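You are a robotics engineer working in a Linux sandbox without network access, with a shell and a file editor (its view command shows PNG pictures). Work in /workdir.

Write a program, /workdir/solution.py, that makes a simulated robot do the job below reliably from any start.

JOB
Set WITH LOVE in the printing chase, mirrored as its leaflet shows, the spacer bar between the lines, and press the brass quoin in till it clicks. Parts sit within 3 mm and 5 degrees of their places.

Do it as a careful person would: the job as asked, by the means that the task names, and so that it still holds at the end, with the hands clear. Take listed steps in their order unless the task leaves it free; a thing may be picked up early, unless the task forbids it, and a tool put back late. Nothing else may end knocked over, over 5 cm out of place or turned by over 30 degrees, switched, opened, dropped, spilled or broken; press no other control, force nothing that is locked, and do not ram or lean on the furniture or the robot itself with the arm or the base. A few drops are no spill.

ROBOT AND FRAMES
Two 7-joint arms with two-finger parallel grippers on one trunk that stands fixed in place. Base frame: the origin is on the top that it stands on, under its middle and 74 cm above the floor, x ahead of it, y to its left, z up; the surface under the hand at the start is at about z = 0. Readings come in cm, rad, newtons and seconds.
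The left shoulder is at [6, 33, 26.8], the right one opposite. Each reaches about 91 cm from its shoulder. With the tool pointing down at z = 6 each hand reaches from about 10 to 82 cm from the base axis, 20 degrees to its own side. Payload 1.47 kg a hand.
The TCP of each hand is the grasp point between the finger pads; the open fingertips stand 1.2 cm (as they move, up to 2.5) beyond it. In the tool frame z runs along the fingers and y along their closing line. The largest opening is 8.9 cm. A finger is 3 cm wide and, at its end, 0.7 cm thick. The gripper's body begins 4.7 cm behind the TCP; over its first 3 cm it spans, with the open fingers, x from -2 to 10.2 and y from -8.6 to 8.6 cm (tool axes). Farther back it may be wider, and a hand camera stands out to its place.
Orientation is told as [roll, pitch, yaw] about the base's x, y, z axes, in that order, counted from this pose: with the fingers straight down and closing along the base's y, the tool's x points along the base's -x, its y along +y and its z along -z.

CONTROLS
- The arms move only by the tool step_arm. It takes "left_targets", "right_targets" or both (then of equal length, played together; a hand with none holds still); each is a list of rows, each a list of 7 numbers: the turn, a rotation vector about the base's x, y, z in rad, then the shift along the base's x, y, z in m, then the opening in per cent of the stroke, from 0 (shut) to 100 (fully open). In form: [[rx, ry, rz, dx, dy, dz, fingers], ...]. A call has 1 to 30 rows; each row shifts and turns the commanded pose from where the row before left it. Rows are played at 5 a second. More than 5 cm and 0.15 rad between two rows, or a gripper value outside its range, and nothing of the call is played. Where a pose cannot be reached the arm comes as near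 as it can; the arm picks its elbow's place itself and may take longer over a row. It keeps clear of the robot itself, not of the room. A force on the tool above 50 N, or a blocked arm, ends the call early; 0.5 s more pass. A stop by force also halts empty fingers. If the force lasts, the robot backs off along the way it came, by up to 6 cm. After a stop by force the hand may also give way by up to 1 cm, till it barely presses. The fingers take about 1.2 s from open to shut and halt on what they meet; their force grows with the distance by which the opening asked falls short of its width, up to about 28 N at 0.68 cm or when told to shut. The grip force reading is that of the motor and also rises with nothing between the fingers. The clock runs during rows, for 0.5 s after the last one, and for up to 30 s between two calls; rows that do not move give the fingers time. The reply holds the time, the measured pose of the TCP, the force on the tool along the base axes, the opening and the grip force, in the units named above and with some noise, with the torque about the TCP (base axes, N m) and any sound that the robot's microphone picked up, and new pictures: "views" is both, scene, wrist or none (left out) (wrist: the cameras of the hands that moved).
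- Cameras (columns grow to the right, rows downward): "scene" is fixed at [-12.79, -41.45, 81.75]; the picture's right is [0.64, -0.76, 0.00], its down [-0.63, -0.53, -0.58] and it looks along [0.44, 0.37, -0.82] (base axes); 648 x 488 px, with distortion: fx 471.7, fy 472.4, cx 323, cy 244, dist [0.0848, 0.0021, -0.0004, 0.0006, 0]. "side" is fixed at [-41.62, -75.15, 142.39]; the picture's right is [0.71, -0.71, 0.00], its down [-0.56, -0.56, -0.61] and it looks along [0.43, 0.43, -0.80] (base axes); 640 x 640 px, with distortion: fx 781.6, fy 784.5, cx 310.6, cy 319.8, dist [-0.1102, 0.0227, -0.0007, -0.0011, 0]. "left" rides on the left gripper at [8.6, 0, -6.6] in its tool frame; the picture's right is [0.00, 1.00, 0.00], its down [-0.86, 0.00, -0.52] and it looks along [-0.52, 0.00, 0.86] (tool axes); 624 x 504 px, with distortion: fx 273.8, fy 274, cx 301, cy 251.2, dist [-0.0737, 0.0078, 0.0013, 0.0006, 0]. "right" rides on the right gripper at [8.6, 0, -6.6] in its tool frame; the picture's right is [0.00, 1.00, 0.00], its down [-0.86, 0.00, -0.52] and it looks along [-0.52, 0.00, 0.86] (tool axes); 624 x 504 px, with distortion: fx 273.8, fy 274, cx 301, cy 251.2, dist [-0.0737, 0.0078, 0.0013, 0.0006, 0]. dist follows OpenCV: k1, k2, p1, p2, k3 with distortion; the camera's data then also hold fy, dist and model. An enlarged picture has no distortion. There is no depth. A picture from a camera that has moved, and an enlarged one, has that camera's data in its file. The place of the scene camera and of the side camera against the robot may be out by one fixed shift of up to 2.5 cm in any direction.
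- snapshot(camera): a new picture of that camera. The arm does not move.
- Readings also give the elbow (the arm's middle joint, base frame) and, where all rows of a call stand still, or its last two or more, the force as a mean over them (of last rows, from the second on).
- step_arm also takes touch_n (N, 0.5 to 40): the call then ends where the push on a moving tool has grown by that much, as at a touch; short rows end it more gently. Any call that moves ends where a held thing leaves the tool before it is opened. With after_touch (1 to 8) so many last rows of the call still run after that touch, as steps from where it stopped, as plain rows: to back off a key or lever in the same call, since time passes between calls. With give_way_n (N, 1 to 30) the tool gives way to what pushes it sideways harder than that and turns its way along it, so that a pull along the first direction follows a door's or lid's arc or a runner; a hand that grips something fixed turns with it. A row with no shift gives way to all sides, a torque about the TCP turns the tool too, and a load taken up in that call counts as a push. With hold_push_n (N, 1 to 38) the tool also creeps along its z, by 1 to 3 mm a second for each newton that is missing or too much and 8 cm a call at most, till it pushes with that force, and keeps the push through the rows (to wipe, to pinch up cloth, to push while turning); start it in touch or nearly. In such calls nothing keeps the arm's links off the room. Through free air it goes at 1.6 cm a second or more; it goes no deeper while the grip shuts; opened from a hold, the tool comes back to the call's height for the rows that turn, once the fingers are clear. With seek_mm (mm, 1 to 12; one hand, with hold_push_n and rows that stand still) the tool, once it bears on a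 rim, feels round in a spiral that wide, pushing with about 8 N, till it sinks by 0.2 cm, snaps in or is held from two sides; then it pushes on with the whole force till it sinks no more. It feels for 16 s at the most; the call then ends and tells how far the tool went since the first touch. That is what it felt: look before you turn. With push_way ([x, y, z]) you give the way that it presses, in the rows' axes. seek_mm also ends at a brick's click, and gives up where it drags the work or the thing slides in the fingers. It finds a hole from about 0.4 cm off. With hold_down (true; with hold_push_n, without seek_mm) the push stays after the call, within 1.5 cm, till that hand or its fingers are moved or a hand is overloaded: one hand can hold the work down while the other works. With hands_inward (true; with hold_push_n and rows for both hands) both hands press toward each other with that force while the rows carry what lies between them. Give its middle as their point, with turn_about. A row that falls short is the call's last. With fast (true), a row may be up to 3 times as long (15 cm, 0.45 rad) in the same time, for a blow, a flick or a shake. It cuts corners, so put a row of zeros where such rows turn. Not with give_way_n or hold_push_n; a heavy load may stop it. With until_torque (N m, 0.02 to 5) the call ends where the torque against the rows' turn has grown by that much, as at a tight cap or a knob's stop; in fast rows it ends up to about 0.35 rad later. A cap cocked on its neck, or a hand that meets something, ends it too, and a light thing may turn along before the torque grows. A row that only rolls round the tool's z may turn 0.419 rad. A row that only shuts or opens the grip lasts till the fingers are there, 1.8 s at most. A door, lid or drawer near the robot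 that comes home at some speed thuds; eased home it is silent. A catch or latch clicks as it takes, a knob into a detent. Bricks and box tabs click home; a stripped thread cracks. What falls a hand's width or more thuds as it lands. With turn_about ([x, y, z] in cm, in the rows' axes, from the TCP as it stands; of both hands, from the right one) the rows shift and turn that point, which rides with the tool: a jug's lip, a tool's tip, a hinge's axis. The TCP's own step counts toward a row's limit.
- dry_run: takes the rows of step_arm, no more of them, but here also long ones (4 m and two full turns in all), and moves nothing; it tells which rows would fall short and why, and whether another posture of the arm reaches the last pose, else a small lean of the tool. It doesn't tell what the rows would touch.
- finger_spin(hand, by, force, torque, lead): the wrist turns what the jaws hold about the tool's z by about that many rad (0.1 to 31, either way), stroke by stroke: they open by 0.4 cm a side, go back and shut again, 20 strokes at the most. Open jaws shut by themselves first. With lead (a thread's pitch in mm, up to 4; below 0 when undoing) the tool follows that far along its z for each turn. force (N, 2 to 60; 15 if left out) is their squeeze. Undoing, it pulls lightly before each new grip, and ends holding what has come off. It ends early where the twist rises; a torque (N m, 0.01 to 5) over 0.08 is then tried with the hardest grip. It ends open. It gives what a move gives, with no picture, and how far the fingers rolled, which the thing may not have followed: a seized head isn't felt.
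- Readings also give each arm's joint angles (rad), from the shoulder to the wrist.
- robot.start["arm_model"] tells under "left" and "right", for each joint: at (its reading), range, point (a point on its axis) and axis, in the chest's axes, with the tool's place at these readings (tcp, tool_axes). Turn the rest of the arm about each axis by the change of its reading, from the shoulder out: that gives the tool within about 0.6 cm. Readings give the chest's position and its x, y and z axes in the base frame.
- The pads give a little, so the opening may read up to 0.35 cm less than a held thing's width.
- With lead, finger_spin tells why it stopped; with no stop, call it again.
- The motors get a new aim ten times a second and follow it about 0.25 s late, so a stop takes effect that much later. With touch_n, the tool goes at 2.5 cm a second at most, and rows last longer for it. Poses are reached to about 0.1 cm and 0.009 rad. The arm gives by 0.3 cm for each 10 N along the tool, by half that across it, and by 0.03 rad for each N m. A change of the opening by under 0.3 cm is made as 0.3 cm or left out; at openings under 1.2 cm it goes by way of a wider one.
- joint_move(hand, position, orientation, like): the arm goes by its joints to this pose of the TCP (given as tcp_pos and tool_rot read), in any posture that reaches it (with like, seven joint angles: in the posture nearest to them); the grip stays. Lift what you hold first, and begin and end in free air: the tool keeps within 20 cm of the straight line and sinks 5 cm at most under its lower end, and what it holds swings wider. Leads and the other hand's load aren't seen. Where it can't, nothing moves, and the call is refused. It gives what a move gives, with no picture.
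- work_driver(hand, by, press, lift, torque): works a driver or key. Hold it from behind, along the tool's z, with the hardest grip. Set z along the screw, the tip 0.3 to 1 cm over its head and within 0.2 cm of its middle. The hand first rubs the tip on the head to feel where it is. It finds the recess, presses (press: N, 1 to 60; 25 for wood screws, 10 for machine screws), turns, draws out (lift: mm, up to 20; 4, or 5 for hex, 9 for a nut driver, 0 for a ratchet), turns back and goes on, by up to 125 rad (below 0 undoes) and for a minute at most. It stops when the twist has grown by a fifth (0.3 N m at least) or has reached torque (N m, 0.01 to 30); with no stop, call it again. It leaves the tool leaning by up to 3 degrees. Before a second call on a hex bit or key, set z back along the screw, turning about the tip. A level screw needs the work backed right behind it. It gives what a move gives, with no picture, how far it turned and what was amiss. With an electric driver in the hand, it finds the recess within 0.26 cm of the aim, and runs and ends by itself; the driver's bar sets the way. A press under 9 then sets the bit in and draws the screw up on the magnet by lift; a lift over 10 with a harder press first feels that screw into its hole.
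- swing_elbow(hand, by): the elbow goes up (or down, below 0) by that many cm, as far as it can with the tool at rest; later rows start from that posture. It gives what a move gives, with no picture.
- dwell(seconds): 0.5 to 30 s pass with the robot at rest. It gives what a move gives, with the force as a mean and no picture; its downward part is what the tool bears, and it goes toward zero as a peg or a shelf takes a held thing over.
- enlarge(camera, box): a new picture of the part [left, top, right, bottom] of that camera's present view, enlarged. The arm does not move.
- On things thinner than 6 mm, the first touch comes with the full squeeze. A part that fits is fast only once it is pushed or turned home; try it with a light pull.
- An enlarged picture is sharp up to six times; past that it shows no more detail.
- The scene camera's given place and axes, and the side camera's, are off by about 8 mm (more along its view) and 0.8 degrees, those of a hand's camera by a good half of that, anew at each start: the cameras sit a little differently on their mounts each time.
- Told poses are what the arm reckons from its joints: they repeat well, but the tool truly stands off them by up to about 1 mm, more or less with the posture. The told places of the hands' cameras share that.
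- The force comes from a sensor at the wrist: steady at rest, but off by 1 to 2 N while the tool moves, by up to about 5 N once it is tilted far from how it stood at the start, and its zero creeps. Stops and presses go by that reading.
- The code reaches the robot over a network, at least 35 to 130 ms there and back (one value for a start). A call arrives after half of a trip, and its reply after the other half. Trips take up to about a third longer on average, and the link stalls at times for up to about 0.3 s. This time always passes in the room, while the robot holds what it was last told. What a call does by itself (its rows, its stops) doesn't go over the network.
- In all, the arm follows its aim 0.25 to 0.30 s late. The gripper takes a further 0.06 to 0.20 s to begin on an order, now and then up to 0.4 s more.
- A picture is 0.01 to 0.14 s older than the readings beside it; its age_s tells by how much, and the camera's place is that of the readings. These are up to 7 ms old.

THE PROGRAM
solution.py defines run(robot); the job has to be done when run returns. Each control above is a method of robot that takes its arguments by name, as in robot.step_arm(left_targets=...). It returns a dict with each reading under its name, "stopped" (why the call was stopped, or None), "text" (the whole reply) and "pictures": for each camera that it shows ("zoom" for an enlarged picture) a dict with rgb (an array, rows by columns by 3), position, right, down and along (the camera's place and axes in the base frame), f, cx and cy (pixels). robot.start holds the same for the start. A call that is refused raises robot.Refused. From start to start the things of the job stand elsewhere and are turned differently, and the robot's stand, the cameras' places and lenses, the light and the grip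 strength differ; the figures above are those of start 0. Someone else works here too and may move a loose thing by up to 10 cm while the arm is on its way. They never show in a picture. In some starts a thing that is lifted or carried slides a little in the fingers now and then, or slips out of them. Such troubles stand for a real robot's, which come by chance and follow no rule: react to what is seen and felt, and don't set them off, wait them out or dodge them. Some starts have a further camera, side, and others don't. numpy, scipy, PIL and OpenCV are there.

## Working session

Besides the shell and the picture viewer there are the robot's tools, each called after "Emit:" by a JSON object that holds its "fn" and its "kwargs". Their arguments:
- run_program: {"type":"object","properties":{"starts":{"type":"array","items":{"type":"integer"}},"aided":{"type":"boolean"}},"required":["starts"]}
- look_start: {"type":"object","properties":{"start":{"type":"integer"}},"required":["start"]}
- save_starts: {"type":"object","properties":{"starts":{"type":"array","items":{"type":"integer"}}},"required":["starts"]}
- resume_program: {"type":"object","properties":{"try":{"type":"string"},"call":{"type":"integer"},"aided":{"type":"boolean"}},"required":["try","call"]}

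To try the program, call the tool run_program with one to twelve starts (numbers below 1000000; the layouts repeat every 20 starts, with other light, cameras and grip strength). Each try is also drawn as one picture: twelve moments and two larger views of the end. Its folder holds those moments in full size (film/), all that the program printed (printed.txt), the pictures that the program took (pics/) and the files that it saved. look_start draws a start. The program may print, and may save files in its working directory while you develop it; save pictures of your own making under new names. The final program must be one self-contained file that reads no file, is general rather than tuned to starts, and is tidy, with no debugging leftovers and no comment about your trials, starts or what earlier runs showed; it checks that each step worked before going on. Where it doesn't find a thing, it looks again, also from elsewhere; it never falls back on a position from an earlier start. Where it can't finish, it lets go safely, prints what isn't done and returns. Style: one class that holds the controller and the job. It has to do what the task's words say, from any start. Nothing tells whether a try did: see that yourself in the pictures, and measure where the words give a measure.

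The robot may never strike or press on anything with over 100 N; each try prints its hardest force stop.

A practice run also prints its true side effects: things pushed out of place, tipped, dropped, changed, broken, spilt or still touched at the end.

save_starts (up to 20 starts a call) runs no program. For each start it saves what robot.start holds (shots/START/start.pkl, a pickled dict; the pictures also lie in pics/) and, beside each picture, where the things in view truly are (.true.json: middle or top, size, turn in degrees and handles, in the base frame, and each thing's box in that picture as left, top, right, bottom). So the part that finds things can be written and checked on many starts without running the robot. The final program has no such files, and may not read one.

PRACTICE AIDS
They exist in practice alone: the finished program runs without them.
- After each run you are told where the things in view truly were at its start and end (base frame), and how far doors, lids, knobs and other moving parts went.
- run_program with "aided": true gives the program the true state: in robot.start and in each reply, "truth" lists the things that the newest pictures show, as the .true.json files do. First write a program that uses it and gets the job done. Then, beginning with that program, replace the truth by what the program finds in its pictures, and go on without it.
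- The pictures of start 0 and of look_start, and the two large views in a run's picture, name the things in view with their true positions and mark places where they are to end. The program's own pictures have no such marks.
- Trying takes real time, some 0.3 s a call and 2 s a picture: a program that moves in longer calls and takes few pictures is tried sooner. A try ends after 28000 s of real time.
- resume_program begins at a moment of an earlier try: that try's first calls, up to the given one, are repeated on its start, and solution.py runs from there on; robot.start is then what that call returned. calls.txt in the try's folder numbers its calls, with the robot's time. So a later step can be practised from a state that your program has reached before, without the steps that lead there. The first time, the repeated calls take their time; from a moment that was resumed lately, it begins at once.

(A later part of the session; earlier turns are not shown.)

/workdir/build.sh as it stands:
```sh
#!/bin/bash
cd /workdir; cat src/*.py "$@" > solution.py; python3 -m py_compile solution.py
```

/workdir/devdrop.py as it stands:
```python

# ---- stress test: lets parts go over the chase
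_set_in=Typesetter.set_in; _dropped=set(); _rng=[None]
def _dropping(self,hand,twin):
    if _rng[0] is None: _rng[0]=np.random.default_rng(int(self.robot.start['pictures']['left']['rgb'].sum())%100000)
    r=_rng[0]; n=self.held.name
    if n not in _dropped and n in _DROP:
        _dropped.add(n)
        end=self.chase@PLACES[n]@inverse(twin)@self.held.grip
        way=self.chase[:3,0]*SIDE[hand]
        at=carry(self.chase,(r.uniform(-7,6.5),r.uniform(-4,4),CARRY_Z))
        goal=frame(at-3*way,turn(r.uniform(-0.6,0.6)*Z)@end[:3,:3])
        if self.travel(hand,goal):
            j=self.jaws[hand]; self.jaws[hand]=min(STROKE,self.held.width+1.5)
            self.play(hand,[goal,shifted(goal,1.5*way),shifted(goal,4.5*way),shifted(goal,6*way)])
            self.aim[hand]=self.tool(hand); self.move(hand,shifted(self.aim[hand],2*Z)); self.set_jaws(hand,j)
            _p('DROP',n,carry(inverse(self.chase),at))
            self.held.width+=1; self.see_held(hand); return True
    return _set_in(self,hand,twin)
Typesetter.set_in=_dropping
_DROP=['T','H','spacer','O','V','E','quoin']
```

```bash
cd /workdir && cat src/e_robot.py
```

```text
class Typesetter:
    """The controller and the job."""

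    def __init__(self, robot):
        self.robot = robot
        self.now = robot.start
        self.aim = {hand: self.tool(hand) for hand in SIDE}
        self.jaws = {hand: STROKE for hand in SIDE}
        self.mount = {hand: np.eye(4) for hand in SIDE}
        self.shoulder = {hand: np.add(robot.start["arm_model"][hand]["point"][0], robot.start["chest position"])
                         for hand in SIDE}
        self.white = {}
        self.chase = self.chase_seen_by = self.board = self.leaflet = None
        self.parts, self.doubts, self.last_seen = [], [], {}
        self.active = self.held = None
        self.locked = False
        self.fumbles = Counter()

    # ------------------------------------------------------------ moving

    def tool(self, hand):
        axes = Rotation.from_euler("xyz", self.now[f"{hand}_tool_rot"]).as_matrix()
        return frame(self.now[f"{hand}_tcp_pos"], axes @ FINGERS_DOWN)

    def bearing(self, hand, pose):
        way = pose[:3, 3] - self.shoulder[hand]
        return np.arctan2(way[1], way[0])

    def wrist_angle(self, hand, pose):
        """About what the last joint reads at this pose with the elbow up."""
        return SIDE[hand] * (yaw_and_lean(pose)[0] - self.bearing(hand, pose)) % (2 * np.pi) - np.pi

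    def path(self, hand, goals, pace, swing=0.14):
        """Poses at most pace and swing apart, turning the way round that the wrist allows."""
        poses, wrist = [self.aim[hand]], self.now[f"{hand}_joint angles"][6]
        for goal in goals:
            start = poses[-1]
            (yaw, lean), (end_yaw, end_lean) = yaw_and_lean(start), yaw_and_lean(goal)
            spin, sweep = ((angle + np.pi) % (2 * np.pi) - np.pi for angle in (
                end_yaw - yaw, self.bearing(hand, goal) - self.bearing(hand, start)))
            wrist += SIDE[hand] * (spin - sweep)
            if abs(wrist) > np.pi and abs(spin) + abs(sweep) > 0.3:
                spin -= SIDE[hand] * np.sign(wrist) * 2 * np.pi
                wrist -= np.sign(wrist) * 2 * np.pi
            way = goal[:3, 3] - start[:3, 3]
            count = int(max(np.linalg.norm(way) / pace, (abs(spin) + np.linalg.norm(end_lean - lean)) / swing)) + 1
            poses += [frame(start[:3, 3] + share * way, turn(lean + share * (end_lean - lean)) @ tool_axes(yaw + share * spin))
                      for share in np.arange(1, count + 1) / count]
        return poses

    def rows(self, hand, poses):
        steps = [difference(after, before) for before, after in zip(poses, poses[1:])]
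        return [[*step[3:].tolist(), *(step[:3] / 100).tolist(), 100 * self.jaws[hand] / STROKE] for step in steps]

    def reaches(self, hand, goals):
        """Whether the arm can follow these goals from where it stands."""
        rows = self.rows(hand, self.path(hand, goals, 100.0, 1.2))
        try:
            return "fall short" not in self.robot.dry_run(**{f"{hand}_targets": rows})["text"]
        except self.robot.Refused:
            return False

    def play(self, hand, poses, **options):
        """Moves through the poses and listens for the quoin going home or coming out."""
        self.now = self.robot.step_arm(**{f"{hand}_targets": self.rows(hand, poses)}, **options)
        heard = self.now["text"].partition("heard:")[2]
        self.locked = (self.locked or "snap" in heard or "click" in heard) and "pop" not in heard

    def move(self, hand, *goals, pace=4.0, **options):
        """Goes through the goals; False if the arm was stopped or fell short."""
        poses = self.path(hand, goals, pace)
        poses += poses[-1:] * (1 if options else 2)
        for first in range(0, len(poses) - 1, 30):
            piece = poses[first:first + 31]
            self.play(hand, piece, **options)
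            miss = difference(piece[-1], self.tool(hand))
            if self.now["stopped"] or np.linalg.norm(miss[:3]) > 1.0 or np.linalg.norm(miss[3:]) > 0.06:
                self.aim[hand] = self.tool(hand)
                return False
            self.aim[hand] = piece[-1]
        if not options:
            self.aim[hand] = self.tool(hand)
        return True

    def set_jaws(self, hand, opening):
        self.jaws[hand] = float(np.clip(opening, 0, STROKE))
        self.play(hand, [self.aim[hand]] * 4)
        return self.now[f"{hand}_opening"]

    def lift(self, hand, height):
        return self.move(hand, shifted(self.aim[hand], max(0.0, height - self.aim[hand][2, 3]) * Z))

    def route(self, start, goal):
        """Goals that lead over the parts; the hand turns over the board, away from leaflet and trunk."""
        ends = [shifted(pose, max(0.0, CARRY_Z - pose[2, 3]) * Z) for pose in (start, goal)]
        step = difference(*ends)
        if np.linalg.norm(step[:3]) < 7 and np.linalg.norm(step[3:]) < 0.3:
            return [*ends, goal]
        depths = [carry(inverse(self.board), pose[:3, 3])[1] for pose in ends]
        inward = [shifted(pose, (np.clip(depth, -3, 4) - depth) * self.board[:3, 1]) for pose, depth in zip(ends, depths)]
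        return [ends[0], *inward, ends[1], goal]

    def travel(self, hand, goal):
        self.use(hand)
        goals = self.route(self.aim[hand], goal)
        return self.reaches(hand, goals) and self.move(hand, *goals)

    def park(self, hand):
        """Takes a hand out to its own side and sets its elbow upright."""
        side = SIDE[hand]
        goal = frame((34, side * 55, 25), tool_axes(side * 2.8))
        if not np.allclose(self.aim[hand], goal, atol=0.2):
            self.lift(hand, 12)
            at = self.aim[hand]
            inward = frame((np.clip(at[0, 3], 24, 34), *at[1:3, 3]), at[:3, :3])
            self.jaws[hand] = STROKE
            self.move(hand, inward, shifted(inward, max(0.0, 25 - at[2, 3]) * Z), goal)
        if np.abs(self.now[f"{hand}_joint angles"])[[2, 4]].max() > 0.3 or not np.allclose(self.aim[hand], goal, atol=0.5):
            like = [-side * self.bearing(hand, goal), -0.3, 0, 2.3, 0, 1.2, self.wrist_angle(hand, goal)]
            try:
                self.now = self.robot.joint_move(hand=hand, position=goal[:3, 3].tolist(),
                                                 orientation=[0, 0, side * 2.8], like=[float(q) for q in like])
                self.aim[hand] = self.tool(hand)
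            except self.robot.Refused:
                print(f"The {hand} arm keeps its posture.")
        if self.active == hand:
            self.active = None

    def use(self, hand):
        """Only one hand is over the board at a time."""
        if self.active not in (None, hand):
            self.park(self.active)
        self.active = hand

    # ------------------------------------------------------------ looking

    def look(self, hand, point=None, radius=None):
        """A sharp picture from a hand's camera: of all it sees, or of a ball round a point."""
        lens = self.robot.start["pictures"][hand]
        size = np.array(lens["rgb"].shape[1::-1])
        low, high = np.zeros(2), size
        if point is not None:
            local = carry(inverse(self.tool(hand) @ frame(CAMERA_PLACE, CAMERA_AXES) @ self.mount[hand]), point)
            flat = local[:2] / max(local[2], 1.0)
            bend = np.polyval([lens["dist"][1], lens["dist"][0], 1], flat @ flat) if "dist" in lens else 1.0
            half = size / size[1] * lens["f"] * radius / max(local[2], 1.0) * np.sqrt(1 + flat @ flat)
            half = np.clip(half, size / 12, size / 2)
            middle = np.clip(flat * bend * lens["f"] + (lens["cx"], lens["cy"]), half, size - half)
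            low, high = middle - half, middle + half
        shot = self.robot.enlarge(camera=hand, box=[int(round(edge)) for edge in (*low, *high)])["pictures"]["zoom"]
        told = frame(shot["position"], Rotation.from_matrix(np.c_[shot["right"], shot["down"], shot["along"]]).as_matrix())
        tool, opening = self.tool(hand), self.now[f"{hand}_opening"]
        view = Record(rgb=shot["rgb"], f=shot["f"], centre=np.array([shot["cx"], shot["cy"]]), told=told,
                      pose=told @ self.mount[hand], tool=tool,
                      fingers=finger_boxes(tool, opening + 0.1) + hand_boxes(tool, opening)[:1])
        if hand in self.white:
            view.labels, view.warmth = materials(view.rgb, self.white[hand])
        return view

    def vantage(self, point, yaw, distance, slant):
        """The tool's pose whose camera sees a point, slant off the vertical, clear of the fingers."""
        axes = tool_axes(yaw, 0.36 - slant)
        return frame(point - axes @ (CAMERA_PLACE + distance * np.array([-0.35, 0, 0.937])), axes)

    def locate_chase(self, hand):
        """Searches the table for the chase, from high up."""
        contents = [(inverse(self.chase) @ part.pose, block(part, 0.1)[1]) for part in self.parts if self.in_chase(part.pose[:3, 3])]
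        for x, y in ((28, 5), (28, 18), (28, -10), (20, 5)):
            self.lift(hand, CARRY_Z)
            self.move(hand, self.vantage(np.array([x, y, 0]), SIDE[hand] * np.pi / 2, 37, 0.05))
            rough, _ = spot_chase(self.look(hand), np.array([x, y]), 18, np.radians(np.arange(-180, 180, 5)))
            yaws = heading(rough) + np.radians(np.arange(-4, 5, 2))
            chase = find_chase(self.look(hand, rough[:3, 3] + RIM_Z * Z, 12), rough[:3, 3], 2, yaws, contents)
            if chase is not None:
                return self.shift_chase(hand, chase)
        raise RuntimeError("the chase was not found")

    def calibrate(self, hand):
        """Finds how the hand's camera sits, by looking at the chase from all round."""
        self.use(hand)
        middle, sights = self.chase[:3, 3] * (1, 1, 0), []
        for height in (15, 19):
            for yaw, aside in ((1.6, -5), (1.6, 5), (0.4, 0), (1.6, 0), (2.9, 0), (4.2, 0)):
                self.move(hand, frame(middle + (aside, 0, height), tool_axes(SIDE[hand] * yaw, 0.1)))
                view = self.look(hand, middle + RIM_Z * Z, 10)
                seen = find_chase(view, middle, 2, [heading(self.chase)])
                if seen is not None:
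                    sights.append((view.told, inverse(view.pose) @ seen))
            if len(sights) >= 5:
                self.mount[hand], chase, misfit = solve_mount(sights)
                if misfit < 1.5:
                    self.shift_chase(hand, chase)
                    self.board = chase
                    self.move(hand, frame(middle + 19 * Z, tool_axes(SIDE[hand] * 1.6, 0.1)))
                    self.white[hand] = board_colour(self.look(hand), chase)
                    return
        raise RuntimeError(f"the {hand} camera could not be calibrated")

    def locate_leaflet(self, hand):
        views, yaw = [], heading(self.board) + np.pi / 2 + SIDE[hand] * 0.15
        for aside in (-9, 7, -2, -16, 12):
            goal = frame(carry(self.board, (aside * SIDE[hand], -2, 21)), tool_axes(yaw, -0.25))
            if self.travel(hand, goal):
                view = self.look(hand, carry(self.board, (0, 26, 8)), 24)
                for other in views:
                    self.leaflet = find_leaflet(other, view)
                    if self.leaflet is not None:
                        return
                views.append(view)
        print("The leaflet was not made out; keeping clear of the table behind the board.")
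        self.leaflet = box(self.board @ frame((0, 18, 0), turn(np.pi / 3 * X)), (-35, 0, -0.4), (35, LEAFLET[1], 0))

    def shift_chase(self, hand, chase):
        """Takes the chase's pose as this hand sees it, and the parts in it along."""
        for part in self.parts:
            if self.in_chase(part.pose[:3, 3]):
                part.pose = chase @ inverse(self.chase) @ part.pose
        self.chase, self.chase_seen_by = chase, hand

    def in_chase(self, point, margin=0.0):
        return (np.abs(carry(inverse(self.chase), point)[:2]) < WELL + margin).all()

    def recheck_chase(self, hand):
        """Sees the chase anew from where the hand is; False if too little of it shows at its place."""
        view = self.look(hand, self.chase[:3, 3] + RIM_Z * Z, 10)
        hiders = [block(part, 0.1) for part in self.parts]
        if self.held:
            hiders.append((view.tool @ inverse(self.held.grip), SHAPES[self.held.name].half + 0.1))
        chase, share = fit_chase(view, self.chase, np.repeat([0.2, 0.01], 3), hiders)
        if share > 0.6:
            self.shift_chase(hand, chase)
        return share > 0.6

    def overlook(self, hand):
        """Sees the whole chase from above, and searches for it if it has been moved."""
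        for _ in range(3):
            self.travel(hand, self.vantage(self.chase[:3, 3], heading(self.chase) + np.pi * (hand == "left"), 24, 0.1))
            if self.recheck_chase(hand):
                return
            self.locate_chase(hand)
        raise RuntimeError("the chase can't be made out")

    # ------------------------------------------------------------ knowing the parts

    def obstacles(self, but=None):
        board = box(self.board, (*BOARD_MIDDLE - BOARD, -1), (*BOARD_MIDDLE + BOARD, BOARD_Z - GRAZE))
        return [TABLE, board, self.leaflet, *chase_boxes(self.chase), *(block(part) for part in self.parts if part is not but)]

    def level_under(self, part):
        """The height of the table, the board or the chase's bed: the highest that lies under this part."""
        solid = box(part.pose, -SHAPES[part.name].half + 0.2, SHAPES[part.name].half - 0.2)
        for base, middle, half, height in ((self.chase, 0, BED, self.chase[2, 3] + BED_Z), (self.board, BOARD_MIDDLE, BOARD, BOARD_Z)):
            if clearance([solid], [box(base, (*middle - half, -9), (*middle + half, 9))]) < 0:
                return height
        return 0.0

    def sight(self, view, solid, but=None):
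        """A picture with the pixels in which nothing known hides this box."""
        hiders = [(pose, half + 0.05) for pose, half in self.obstacles(but)[1:]]
        return view, open_view(view, in_front(view.pose[:3, 3], solid, view.fingers + hiders))

    def unexplained(self, view):
        """The pixels with the colour of a part that nothing known accounts for."""
        sheet, half = self.leaflet
        known = [block(part, 0.2) for part in self.parts] + [box(sheet, 2.5 * Y - half, half)]
        for (left, right, near, far), z in ((NAME_PLATE, RIM_Z), (BRASS_STRIP, BED_Z)):
            known.append(box(self.chase, (left - 0.25, near - 0.25, z), (right + 0.25, far + 0.25, z + 0.1)))
        return (view.labels > 0) & (open_view(view, known + view.fingers) > 0)

    def forget(self, part):
        self.parts = [other for other in self.parts if other is not part]
        self.last_seen[part.name] = part.pose[:3, 3]

    def note(self, part):
        """A part that is seen replaces what was known of it and of its place."""
        for other in self.parts:
            if part.sure and other.sure and other.name == part.name or clearance([block(part)], [block(other)]) < -0.6:
< truncated lines 280-430 >
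...) if abs(self.wrist_angle(hand, pose @ grip)) < 2.4)

    def plan(self, part, may_set):
        """The hand, the grip and the destination for a part's next move."""
        obstacles = self.obstacles(part)
        onward = (SET, RIGHT) if may_set else ()
        for aims, least, spare in ((onward, ROOMY, 1.5), ((MOVE,), ROOMY, 1.5), ((*onward, MOVE), -0.8, 0.0)):
            options = [option for option in takings(part, obstacles, aims) if option.gap >= least]
            for hand in self.hands_for(part.pose[:3, 3]) if options else ():
                self.use(hand)
                tried = set()
                if aims == onward:
                    options.sort(key=lambda option: -option.merit - option.aim + 0.15 * self.strain(hand, part, option))
                for option in sorted(options, key=lambda option: self.fumbles[hand, part.name, option.kind]):
                    if option.kind in tried or spare and self.fumbles[hand, part.name, option.kind] > 1:
                        continue
                    tried.add(option.kind)
                    stops = [part.pose @ option.grip]
                    if not self.reaches(hand, self.tour(hand, stops, spare)):
                        continue
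                    for target, onward in islice(self.destinations(hand, part, option), 10):
                        if self.reaches(hand, self.tour(hand, [*stops, target @ option.grip, target @ onward], spare)):
                            return hand, option, target
        raise RuntimeError(f"no hand can take the {part.name}")

    def tour(self, hand, stops, spare):
        """Goals that lead from stop to stop, and at each one by spare cm toward the shoulder."""
        goals = [self.aim[hand]]
        for stop in stops:
            inward = unit((self.shoulder[hand] - stop[:3, 3]) * (1, 1, 0)) - 0.3 * Z
            goals += [*self.route(goals[-1], stop), shifted(stop, spare * inward)]
        return goals[1:]

    def strain(self, hand, part, option):
        """How near to the end of its travel the wrist comes with this grip."""
        poses = [part.pose] + [self.chase @ inverse(option.setting)] if option.aim == SET else [part.pose]
        return sum(max(0.0, abs(self.wrist_angle(hand, pose @ option.grip)) - 1.8) for pose in poses)

    # ------------------------------------------------------------ picking and putting

    def pick(self, part, may_set):
        """Takes a part; gives the hand, the option and the destination, or None if it didn't come."""
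        undone = self.undone()
        for _ in range(3):
            hand, option, target = self.plan(part, may_set)
            planned = part.pose
            self.jaws[hand] = option.opening
            if not self.travel(hand, backed(planned @ option.grip, 6)):
                self.fumbles[hand, part.name, option.kind] += 1
                self.park(hand)
                continue
            self.scan(hand, planned[:3, 3], 8)
            if not any(other is part for other in self.parts) or self.undone() != undone:
                return None
            tool, step = part.pose @ option.grip, difference(part.pose, planned)
            if (np.linalg.norm(step[:3]) < 1.0 and np.linalg.norm(step[3:]) < 0.15
                    and room(tool, option.opening, self.obstacles(part)) > min(option.gap, ROOMY) - 0.12):
                break
        else:
            return None
        self.move(hand, backed(tool, 3))
        down = self.move(hand, tool, pace=0.5, touch_n=6) or np.linalg.norm(difference(tool, self.tool(hand))[:3]) < 0.2
        width = grip_width(part.name, option.grip)
        if down and self.set_jaws(hand, width - 1.0) > width - 0.6:
            self.forget(part)
            self.held = Record(name=part.name, sure=part.sure, grip=option.grip, width=width)
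            self.move(hand, backed(tool, 2.5), pace=1.0)
            self.lift(hand, CARRY_Z)
            if self.see_held(hand):
                return hand, option, target
        else:
            self.set_jaws(hand, option.opening)
            self.move(hand, backed(self.aim[hand], 6), pace=2.0)
            self.scan(hand, planned[:3, 3], 12)
        self.fumbles[hand, part.name, option.kind] += 1
        return None

    def holds(self, hand):
        return self.now[f"{hand}_opening"] > self.held.width - 0.7

    def see_held(self, hand):
        """Measures how the part sits in the fingers; False if it has left them."""
        held, shape = self.held, SHAPES[self.held.name]
        expected = self.tool(hand) @ inverse(held.grip)
        self.last_seen[held.name] = expected[:3, 3] * (1, 1, 0)
        if not self.holds(hand):
            self.held = None
            return False
        view = self.look(hand, expected[:3, 3], np.linalg.norm(shape.half) + 1.2)
        sights = [self.sight(view, (expected, shape.half))]
        axes = np.kron(np.eye(2), view.tool[:3, :3])
        spread = axes @ np.diag(1 / np.square([0.5, 0.15, 0.5, 0.02, 0.3, 0.02])) @ axes.T
        slid = np.array([nudged(expected, axes @ (x, 0, z, 0, tip, 0)) for x, z, tip in product(
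            np.arange(-1.2, 1.3, 0.3), np.arange(-0.6, 1.0, 0.3), np.arange(-0.6, 0.7, 0.2))])
        rays, seen = patch(*sights[0], expected[:3, 3], np.linalg.norm(shape.half) + 1.0, 0.15)
        likeliest = slid[gain(appearance(shape, slid, view.pose[:3, 3], rays), as_shown(shape, seen)).argmax()]
        fit = max((fit_part(sights, held.name, pose, spread) for pose in (expected, likeliest)), key=lambda fit: (fit.found, fit.match))
        held.seen = fit.found
        if fit.found:
            held.grip = inverse(fit.pose) @ view.tool
        return True

    def feel(self, hand, way, length, force=6):
        """Goes gently along a way till it touches, then takes the load off; gives how far short it stopped."""
        goal = shifted(self.aim[hand], max(length, 0.0) * way)
        self.move(hand, goal, pace=0.3, touch_n=force)
        short = (goal[:3, 3] - self.tool(hand)[:3, 3]) @ way
        if short > 0.04:
            past = (self.aim[hand][:3, 3] - self.tool(hand)[:3, 3]) @ way
            self.move(hand, shifted(self.aim[hand], -(past + (0.08 if way[2] < -0.7 else 0.02)) * way))
        return short

    def lower(self, hand, end, legs, height):
        """Follows a way in to the tool's end pose, stopping height above it; False if it is blocked."""
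        for axis, stop in legs:
            way = self.chase[:3, :3] @ axis
            at = (self.aim[hand][:3, 3] - end[:3, 3]) @ way
            if axis is not Z:
                self.feel(hand, way, stop - at)
            elif self.feel(hand, -way, at - max(stop, height)) > 0.5:
                return False
        return True

    def let_go(self, hand):
        """Opens just enough to free the part, rises, and looks at how it lies."""
        held, self.held = self.held, None
        part = Record(name=held.name, sure=held.sure, pose=self.tool(hand) @ inverse(held.grip))
        self.set_jaws(hand, held.width + 0.5)
        self.move(hand, backed(self.aim[hand], 2.5), pace=1.0)
        self.jaws[hand] = STROKE
        self.move(hand, backed(self.aim[hand], 5))
        self.parts.append(part)
        self.scan(hand, part.pose[:3, 3], 4)

    def set_in(self, hand, twin):
        """Brings the held part to its place in the chase; False if it is still in the hand."""
        held = self.held
        start, legs = way_in(held.name, self.is_set("spacer", 1.0))

        def tool_at(shift):
            return self.chase @ shifted(PLACES[held.name], shift) @ inverse(twin) @ held.grip

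        overlooked = False
        for _ in range(4):
            arrived = self.travel(hand, tool_at(start))
            if not self.see_held(hand):
                return True
            if not arrived:
                continue
            if not held.seen:
                break
            if not self.recheck_chase(hand) and not overlooked:
                self.overlook(hand)
                overlooked = True
                continue
            height = release_height(tool_at(start * (Y if held.name == "spacer" else 0 * Y)), held.width, self.obstacles())
            if height > (0.45 if self.fumbles[held.name] < 2 else 1.1):
                break
            if self.move(hand, tool_at(start)) and self.lower(hand, tool_at(0), legs, height) and self.holds(hand):
                self.let_go(hand)
                return True
            self.lift(hand, tool_at(start)[2, 3])
        self.fumbles[held.name] += 1
        return False

    def set_aside(self, hand, *planned):
        """Puts the held part down on the board: as planned, or else at any free spot that the hand gets to."""
        held = self.held
        ups = [upward(pose) for pose in (*planned, frame(axes=FINGERS_DOWN) @ inverse(held.grip))]
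        for target in chain(planned, (pose for up in ups for pose in self.resting_places(hand, held.name, held.grip, up))):
            arrived = self.travel(hand, shifted(target @ held.grip, 4 * Z))
            if arrived or not self.holds(hand):
                break
        else:
            arrived = False
        if self.see_held(hand):
            if arrived:
                self.move(hand, shifted(target @ held.grip, 3 * Z))
            lowest = corners((self.aim[hand] @ inverse(held.grip), SHAPES[held.name].half))[:, 2].min()
            self.feel(hand, -Z, lowest - BOARD_Z + 0.2)
            self.let_go(hand)

    # ------------------------------------------------------------ the job

    def is_set(self, name, leeway=0.25, short=np.zeros(3), skew=0.06):
        """Whether a part is at its place, or anywhere between there and short of it."""
        part = self.named(name)
        if part is None:
            return False
        pose = inverse(self.chase) @ part.pose
        back = np.clip((pose - PLACES[name])[:3, 3] @ unit(short), 0, np.linalg.norm(short))
        away, askew = misplacement(name, shifted(pose, -back * unit(short)))
        return away < leeway and askew < skew

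    def review(self, hand):
        """Looks at the chase and all that is in it."""
        self.jaws[hand] = STROKE
        self.overlook(hand)
        self.scan(hand, self.chase[:3, 3], 9)

    def push_spacer(self, hand):
        """Slides the spacer up to the first line with the shut fingers."""
        spacer = self.named("spacer")
        pose = inverse(self.chase) @ spacer.pose
        near = (corners((pose, SHAPES["spacer"].half))[:, 1].min() - WELL[1]) / 2
        tool = self.chase @ frame((PLACES["spacer"][0, 3], near, 2.0 + fingertip(0)), tool_axes(np.pi * (hand == "left")))
        self.jaws[hand] = 0.0
        if self.travel(hand, shifted(tool, 3 * Z)) and self.feel(hand, -Z, self.aim[hand][2, 3] - tool[2, 3]) < 0.2:
            self.feel(hand, self.chase[:3, 1], PLACES["spacer"][1, 3] - SHAPES["spacer"].half[1] - 0.5 - near)
            self.move(hand, shifted(self.aim[hand], -0.3 * self.chase[:3, 1]))
            spacer.pose = shifted(spacer.pose, (PLACES["spacer"] - pose)[1, 3] * self.chase[:3, 1])
        self.lift(hand, CARRY_Z)
        self.review(hand)

    def press_quoin(self):
        """Presses on the quoin's top with the shut fingers, harder each time, till it clicks."""
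        top = self.named("quoin").pose[2, 3] + SHAPES["quoin"].half[2]
        hand = "left"
        tool = self.chase @ frame((PLACES["quoin"][0, 3] - 1.0, 0, 0), tool_axes(np.pi))
        tool[2, 3] = top + fingertip(0)
        self.jaws[hand] = 0.0
        if self.travel(hand, shifted(tool, 1.5 * Z)):
            self.move(hand, shifted(tool, -0.5 * Z), pace=0.3, touch_n=4)
            for force in (15, 25, 35):
                if not self.locked:
                    self.play(hand, [self.aim[hand]] * 11, hold_push_n=force)
                    self.aim[hand] = self.tool(hand)
        self.lift(hand, CARRY_Z)
        self.review(hand)
        if self.undone():
            self.review("right")

    def in_the_way(self, name):
        """The part in the chase that has to leave first, before this one can be set; None if there is none."""
        later = ORDER[ORDER.index(name) + 1:]
        if name in LINES[0]:
            later = [other for other in later if other in LINES[0] or other == "quoin"]
        well = box(self.chase, (*-WELL, BED_Z), (*WELL, 7))
        inside = [part for part in self.parts if clearance([block(part)], [well]) < -0.1 and part is not self.named(name)]
        strays = [part for part in inside if not (part.sure and part.name in ORDER and self.is_set(part.name, 1.0))]
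        followers = [part for other in later[::-1] for part in inside if part.name == other]
        return next(iter(sorted(strays, key=lambda part: -part.pose[2, 3]) + followers), None)

    def advance(self, name):
        """Makes one move toward getting a part into its place."""
        blocker = self.in_the_way(name)
        if name == "spacer" and not blocker and self.is_set(name, 0.25, -2.0 * Y, 0.2):
            return self.push_spacer(self.active)
        part = blocker or self.find(name)
        taken = part and self.pick(part, may_set=not blocker)
        if taken:
            hand, option, target = taken
            if option.aim != SET:
                self.set_aside(hand, target)
            elif not self.set_in(hand, option.setting):
                self.set_aside(hand)

    def prepare(self):
        self.park("right")
        self.park("left")
        self.use("left")
        self.locate_chase("left")
        self.calibrate("left")
        self.locate_leaflet("left")
        for aside in (-4, -30):
            self.survey(carry(self.board, (aside, -2, 0)), 35, 24)
        self.calibrate("right")
        for aside in (10, 30):
            self.survey(carry(self.board, (aside, -2, 0)), 35, 24)

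    def undone(self):
        proud = 0.8 * Z * (not self.locked)
        return [name for name in ORDER if not self.is_set(name, short=proud * (name == "quoin"))]

    def work(self):
        self.prepare()
        attempts = Counter()
        while self.undone() or not self.locked:
            name = next(iter(self.undone()), "the press")
            attempts[name] += 1
            if attempts[name] > 14:
                raise RuntimeError(f"too many attempts at {name}")
            if name in ORDER:
                self.advance(name)
            else:
                self.press_quoin()

    def run(self):
        try:
            self.work()
        except (RuntimeError, self.robot.Refused) as trouble:
            print(f"Stopped: {trouble}.")
            if self.held:
                self.set_aside(self.active)
        if self.active:
            self.park(self.active)
        if self.chase is None or self.undone() or not self.locked:
            print("Not set:", ", ".join(self.undone()) or "nothing", "- the quoin is", "locked." if self.locked else "not locked.")
        else:
            print("WITH LOVE is set and the quoin is locked.")


def run(robot):
    Typesetter(robot).run()
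```

```bash
cd /workdir && sed -n 272,436p src/e_robot.py
```

```text
    def forget(self, part):
        self.parts = [other for other in self.parts if other is not part]
        self.last_seen[part.name] = part.pose[:3, 3]

    def note(self, part):
        """A part that is seen replaces what was known of it and of its place."""
        for other in self.parts:
            if part.sure and other.sure and other.name == part.name or clearance([block(part)], [block(other)]) < -0.6:
                self.forget(other)
        self.parts.append(part)

    def recheck(self, hand, part):
        """Brings a part's pose up to date, or forgets it if it isn't there."""
        view = self.look(hand, part.pose[:3, 3], np.linalg.norm(block(part)[1]) + 1.2)
        in_slot = part.name == "spacer" and self.is_set("spacer", 1.0)
        if in_slot and abs(carry(inverse(self.chase), view.pose[:3, 3])[1]) > 1.5:
            return  # from the side, the edges of the lines pass for the spacer's
        sights = [self.sight(view, block(part), part)]
        fit = fit_part(sights, part.name, part.pose, SEATED if in_slot else LOOSE)
        if fit.found and (fit.share > 0.6 or fit.sure):
            fit = seated(sights, fit, self.level_under(fit))
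            part.pose, part.sure = fit.pose, part.sure or fit.sure and fit.share > 0.8
        elif fit.share > 0.5:
            self.forget(part)

    def examine(self, hand, point, radius):
        """Works out which parts make up a coloured patch: the spacer and glyphs first, then plain blocks.

        Over the chase they may lie on the type. The best fit is taken first, as it may hide the others.
        """
        stacked = self.in_chase(point, 2.5)
        radius, grounds = (max(radius, 6.0), (BED_Z, TYPE_Z)) if stacked else (radius, (BOARD_Z / 2,))
        view = self.look(hand, point, radius + 1.5)
        for colours, names, least in (((BROWN,), ["spacer"], 4), ((INK,), LETTERS, 0.7), ((WOOD, BRASS), LETTERS + ["quoin"], 3)):
            for _ in range(8):
                new, mask, fits = self.unexplained(view), np.isin(view.labels, colours), []
                for pixel, place, _ in patches(view, mask if stacked and WOOD not in colours else mask & new, new, least):
                    if np.linalg.norm(place - point) < radius + 1:
                        sights = [self.sight(view, (frame(place + stacked * 3 * Z), np.full(3, 0.5)))]
                        part = best_fit(sights, [guess for name, ground in product(names, grounds)
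                                                 for guess in guesses(*sights[0], name, pixel, INK in colours, ground)])
                        if part.found and not part.sure:
                            part = best_fit(sights, look_alikes(sights, part))
                        if part.found and part.share > 0.75:
                            fits.append(seated(sights, part, self.level_under(part)))
                if fits:
                    self.note(max(fits, key=lambda part: part.match))
                if len(fits) < 2 and not (fits and stacked):
                    break

    def scan(self, hand, middle, radius):
        """Brings all that lies within radius of a point up to date, from where the hand is."""
        def near(point):
            return np.linalg.norm((point - middle)[:2]) < radius and point[0] > -6.5

        nearby = [part for part in self.parts if near(part.pose[:3, 3])]
        if any(self.in_chase(part.pose[:3, 3]) for part in nearby):
            self.recheck_chase(hand)
        for part in nearby:
            if self.chase_seen_by == hand or not self.in_chase(part.pose[:3, 3]):
                self.recheck(hand, part)
        view = self.look(hand)

        def riddles():
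            new = self.unexplained(view)
            return [(point, size) for _, point, size in patches(view, new, new, 2.5) if near(point) and size < 12]

        for point, size in riddles():
            self.examine(hand, point, size)
        self.doubts += [point for point, _ in riddles()]

    def hands_for(self, point):
        return sorted(SIDE, key=lambda hand: -SIDE[hand] * (point[1] + 2 * SIDE.get(self.active, 0)))

    def survey(self, point, distance, radius, swing=0.0):
        """Looks straight down on a point, or from as near to that as a hand gets."""
        middle = self.board[:3, 3] + (point - self.board[:3, 3]) @ self.board[:3, 0] * self.board[:3, 0]
        hands = [hand for hand in self.hands_for(point) if hand in self.white]
        for hand, share, extra in product(hands, (0, 0.5, 1), (0, 0.8)):
            goal = self.vantage(point + share * (middle - point), SIDE[hand] * (np.pi / 2 + swing + extra), distance, 0.05)
            self.jaws[hand] = STROKE
            if room(goal, STROKE, self.obstacles()) > 2 and self.travel(hand, goal):
                return self.scan(hand, point, radius)

    def inspect(self, part):
        """Looks at a block from its sides, to learn what it is and where it has its top."""
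        middle, sights = part.pose[:3, 3], []
        hand = self.hands_for(middle)[0]
        ways = [sign * axis for axis in part.pose[:3, :3].T for sign in (1, -1) if abs(axis[2]) < 0.7]
        for way in sorted(ways, key=lambda way: -abs(way @ part.pose[:3, 2]) - 0.1 * way @ part.pose[:3, 2]):
            goal = self.vantage(middle, np.arctan2(-way[1], -way[0]), 21, 0.7)
            if room(goal, STROKE, self.obstacles()) > 2 and self.travel(hand, goal):
                sights.append(self.sight(self.look(hand, middle, np.linalg.norm(block(part)[1]) + 1.2), block(part), part))
                fit = best_fit(sights, look_alikes(sights, part))
                if fit.sure:
                    break
        if sights:
            self.forget(part)
            if fit.found:
                self.note(seated(sights, fit, self.level_under(fit)))

    def named(self, name):
        return next((part for part in self.parts if part.name == name and part.sure), None)

    def blanks(self, name):
        """The blocks that may turn out to be this part, the likeliest first."""
        unlike = {other: np.abs(SHAPES[other].half - SHAPES[name].half).max() for other in SHAPES}
        return sorted((part for part in self.parts if not part.sure and unlike[part.name] < 0.35), key=lambda part: unlike[part.name])

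    def search_spots(self):
        """Where to look for a part: at what is unexplained, then over all the table, from several sides."""
        for point in [self.doubts.pop() for _ in self.doubts[:4]]:
            if clearance([(frame(point), np.zeros(3))], [block(part) for part in self.parts]) > 0.5:
                yield point, 24, 6, 0.7
        for swing, depth in ((0.0, 0), (0.9, -12), (-0.5, 8)):
            for aside in (0, -20, -40, 20, 40):
                yield carry(self.board, (aside, depth, 0)), 35, 28, swing

    def find(self, name):
        """The part, or a block that may be it."""
        if not self.named(name) and name in self.last_seen:
            self.survey(self.last_seen.pop(name), 26, 16)
        spots = self.search_spots()
        while not self.named(name) and not self.blanks(name):
            spot = next(spots, None)
            if spot is None:
                raise RuntimeError(f"the {name} was not found")
            self.survey(*spot)
        for part in self.blanks(name):
            if not self.named(name):
                self.inspect(part)
        return self.named(name) or next(iter(self.blanks(name)), None)

    # ------------------------------------------------------------ planning

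    def resting_places(self, hand, name, grip, up, but=None):
        """Poses on the hand's side of the board in which a held part can be put down, the roomiest first."""
        obstacles, places = self.obstacles(but)[2:], []
        spots = sorted(product(range(13, 31, 3), range(-6, 11, 3)), key=lambda spot: np.hypot(spot[0] - 19, spot[1] - 4))
        for yaw in SIDE[hand] * np.array([1.57, 2.35, 3.14, 0.8, 3.9, 4.7, 0.0, 5.5]):
            poses = [resting(name, grip, up, carry(self.board, (-SIDE[hand] * x, y, 0)), yaw) for x, y in spots]
            gaps = [min(2.0, 2 * room(pose @ grip, grip_width(name, grip) + 1.0, obstacles),
                        clearance([(pose, SHAPES[name].half)], obstacles)) for pose in poses]
            places += [(gaps[k], rank, poses[k]) for rank, k in enumerate(np.argsort(np.negative(gaps), kind="stable")[:5:2])]
        return [pose for gap, _, pose in sorted(places, key=lambda place: place[1] - 2 * place[0]) if gap > 0.6]

    def destinations(self, hand, part, option):
        """Where the part may go with this grip: to its place, or to a spot from which the job goes on.

        Each comes with the grip for the move after this one.
        """
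        if option.aim == SET:
            yield self.chase @ PLACES[part.name] @ inverse(option.setting), option.grip
            return
        for pose in self.resting_places(hand, part.name, option.grip, option.setting, part):
            if np.linalg.norm(difference(pose, part.pose)) > 1.0:
                onward = takings(Record(name=part.name, pose=pose, sure=True), self.obstacles(part), (SET, RIGHT))
                grips = {each.kind: each.grip for each in onward[::-1] if each.gap >= ROOMY}
                yield from ((pose, grip) for grip in grips.values() if abs(self.wrist_angle(hand, pose @ grip)) < 2.4)

    def plan(self, part, may_set):
        """The hand, the grip and the destination for a part's next move."""
        obstacles = self.obstacles(part)
        onward = (SET, RIGHT) if may_set else ()
        for aims, least, spare in ((onward, ROOMY, 1.5), ((MOVE,), ROOMY, 1.5), ((*onward, MOVE), -0.8, 0.0)):
```

```bash
cd /workdir && cat src/d_grips.py && ./build.sh devlog.py devdrop.py
```

```text
# ---------------------------------------------------------------- places and grips

LINES = ("WITH", "LOVE")
ORDER = [*LINES[0], "spacer", *LINES[1], "quoin"]
HALF_TURN = frame(axes=turn(np.pi * Z))
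REVERSIBLE = ("I", "H", "O", "spacer", "quoin")
GRAZE = 0.1  # the fingers may come this much nearer to the table and the board than to other things
TABLE = box(np.eye(4), (-8, -100, -2), (90, 100, -GRAZE))
BOARD_LEVEL = box(np.eye(4), (-50, -50, -2), (50, 50, BOARD_Z - GRAZE))
CARRY_Z = 8.6
HOVER = 3.2
ROOMY = 0.15
MOVE, TIP, RIGHT, SET = range(4)


def lay_out():
    """Each part's place in the chase. Mirrored lines run from the right wall to the left."""
    middles = {"spacer": (WELL[0] - 0.08 - SHAPES["spacer"].half[0], 0.03), "quoin": (-5.45, 0.0)}
    for line, y in zip(LINES, (2.46, -2.41)):
        edge = WELL[0]
        for name in line:
            middles[name] = (edge - 0.01 - SHAPES[name].half[0], y)
            edge = middles[name][0] - SHAPES[name].half[0]
    return {name: frame((x, y, BED_Z + SHAPES[name].half[2])) for name, (x, y) in middles.items()}


PLACES = lay_out()


def twins(name):
    """The turns that leave a part looking the same."""
    turns = [np.eye(4), HALF_TURN][:1 + (name in REVERSIBLE)]
    return turns + [frame(axes=RESTS[5]) @ each for each in turns if name == "spacer"]


def misplacement(name, pose):
    """How far (cm, rad) a pose in the chase's frame is off the part's place."""
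    steps = [difference(pose @ twin, PLACES[name]) for twin in twins(name)]
    step = min(steps, key=lambda step: np.linalg.norm(step[3:]))
    return np.linalg.norm(step[:3]), np.linalg.norm(step[3:])


def way_in(name, in_slot):
    """The shift from its place at which a part starts down, and each leg's axis and end.

    Parts come down clear of their neighbours and slide up to them. To get into a narrow slot, a part
    feels for the top of the wall on one side of it and then for the taller parts on the other side.
    The spacer stops short by the room for a finger and is pushed up afterward.
    """
    if name == "spacer":
        return (-0.3, -1.9, HOVER), [(Z, 0.15), (X, 0.0), (Y, -1.6), (Z, -0.1)]
    if name == "quoin":
        return (-0.4, 0.0, HOVER), [(Z, 0.9), (X, 0.25), (Z, -0.1)]
    toward = Y if name in LINES[0] else -Y
    if in_slot:
        return (-0.4 * X + 0.35 * toward + HOVER * Z), [(Z, 0.9), (-toward, 0.2), (Z, 0.15), (X, 0.15), (Z, -0.1)]
    return (-0.4, -0.35, HOVER), [(Z, 0.15), (Y, 0.1), (X, 0.15), (Z, -0.1)]


def grip_pose(half, closing, down, pitch, offset, depth):
    """The tool in a part's frame, with its fingertips depth beyond the part's middle."""
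    axes = turn(pitch * closing) @ np.c_[np.cross(closing, down), closing, down]
    return frame(axes @ (offset, 0, depth - fingertip(2 * np.abs(closing) @ half)), axes)


def grip_width(name, grip):
    return 2 * SHAPES[name].half[np.abs(grip[:3, 1]).argmax()]


def hold_quality(name, grip):
    """The area of a pad that lies on the part, less for a hold far off its middle."""
    flat = np.array(list(product(np.arange(-1.45, 1.5, 0.1), np.arange(-2.95, 0, 0.1) + fingertip(grip_width(name, grip)))))
    pad = np.c_[flat[:, 0], np.zeros(len(flat)), flat[:, 1]]
    points, shape = carry(grip, pad), SHAPES[name]
    touching = points[((points > shape.low) & (points < shape.high)).all(1)]
    return len(touching) * 0.01 / (1 + 0.5 * np.sum(touching.mean(0) ** 2)) if len(touching) else 0.0


def setting_grips(name):
    """Grips that keep the fingertips over the walls and the spacer, and off the neighbour to the right."""
    half = SHAPES[name].half
    tips = 1.75 if name == "spacer" else 2.85 if name in LINES[1] else 2.55
    most = half[0] - 1.85 if name not in (LINES[0][0], LINES[1][0]) else half[0] + 1.1
    asides = [x for x in (min(most, 0.0), -0.5, 0.5, -1.0, 1.0) if x <= most]
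    if name == "spacer":
        asides = [0.0, -1.0, 1.0, -2.0, 2.0]
    return [grip_pose(half, sign * Y, -Z, 0.0, sign * -aside, PLACES[name][2, 3] - tips)
            for sign, aside in product((1, -1), asides)]


def free_grips(part, pitches):
    """Grips from above, square on a part however it lies, or pitched about the closing line."""
    half, down = SHAPES[part.name].half, -upward(part.pose)
    offsets = (0, -1.2, 1.2, -2.4, 2.4) if part.name == "spacer" else (0, -0.55, 0.55, -0.8, 0.8, -1.2, 1.2)
    return [grip_pose(half, sign * np.eye(3)[axis], down, pitch, offset, depth)
            for axis in range(3) if not down[axis] and half[axis] < 4.1
            for sign, pitch, offset, depth in product((1, -1), pitches, offsets, (0.4, 0.1, -0.15, -0.35))]


def backed(tool, by):
    """The tool drawn up as straight as it can go in the plane of its pads."""
    return shifted(tool, by * unit(Z - tool[2, 1] * tool[:3, 1]))


def room(tool, opening, obstacles):
    """The least gap round the fingers as they come down to this pose; the hand's bulk needs more."""
    tools = [backed(tool, by) for by in (0, 1.5, 5)]
    return min(clearance([each for at in tools for each in finger_boxes(at, opening)], obstacles),
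               clearance([each for at in tools for each in hand_boxes(at, opening)], obstacles) - 0.1)


def best_opening(tool, width, obstacles):
    """The opening that leaves most room on both sides of the fingers, and the least room, open or shut."""
    best = (-np.inf, 0.0)
    for opening in np.minimum(width + np.array([1.6, 1.0, 0.6]), STROKE):
        if best[0] < (opening - width) / 2:
            best = max(best, (min(room(tool, opening, obstacles), (opening - width) / 2), opening))
    return best[1], min(best[0], clearance(finger_boxes(tool, width - 0.2), obstacles))


def release_height(tool, width, obstacles):
    """How far short of this pose the hand has to stop for the fingers to stay clear."""
    for height in np.arange(0, 1.2, 0.05):
        if min(room(shifted(tool, height * Z), min(width + extra, STROKE), obstacles) for extra in (0, 0.5)) > 0.04:
            return height
    return np.inf


def resting(name, grip, up, spot, yaw):
    """A held part's pose on the board with this axis of it upward, and the tool at this yaw."""
    axes = tool_axes(yaw, np.arctan2(up @ grip[:3, 0], -up @ grip[:3, 2])) @ grip[:3, :3].T
    return frame((*spot[:2], BOARD_Z + np.abs(up) @ SHAPES[name].half), axes)


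def takings(part, obstacles, aims):
    """Ways to take a part, best first, each with its aim.

    SET goes to the chase. The others go to a free spot on the board: RIGHT turns the top up,
    TIP lays an overturned part on its side and MOVE only gets it into the open.
    """
    name, up = part.name, upward(part.pose)
    choices = []
    if SET in aims and part.sure:
        choices += [(SET, twin @ grip, twin) for twin in twins(name) if (part.pose @ twin)[2, 2] > 0.8
                    for grip in setting_grips(name)]
    if RIGHT in aims and up[2] < 0.5 and name != "spacer":
        for grip in free_grips(part, (-0.42, 1.15)):
            new_up = np.cross(grip[:3, 1], up) * np.sign(up @ grip[:3, 0])
            if new_up[2] > up[2] + 0.5:
                choices.append((RIGHT if new_up[2] > 0.5 else TIP, grip, new_up))
    if MOVE in aims:
        choices += [(MOVE, grip, up) for grip in free_grips(part, (0, -0.3, 0.35, -0.5, 0.7))]
    near, options = within(22, block(part), obstacles), []
    for aim, grip, setting in choices:
        width, quality = grip_width(name, grip), hold_quality(name, grip)
        if quality > 0.3:
            opening, gap = best_opening(part.pose @ grip, width, near)
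            if aim != SET:
                gap = min(gap, room(resting(name, grip, setting, (0, 0), 0) @ grip, width, [BOARD_LEVEL]))
            merit = min(gap, 0.5) + 0.1 * min(quality, 2.0) + 0.1 * abs((part.pose @ grip)[2, 2])
            kind = (aim, *np.round(grip[:3, :3], 1).flat, *np.ravel(setting))
            options.append(Record(aim=aim, grip=grip, setting=setting, opening=opening, gap=gap, merit=merit, kind=kind))
    return sorted(options, key=lambda option: (-min(option.gap, ROOMY), -option.aim, -option.merit))
```

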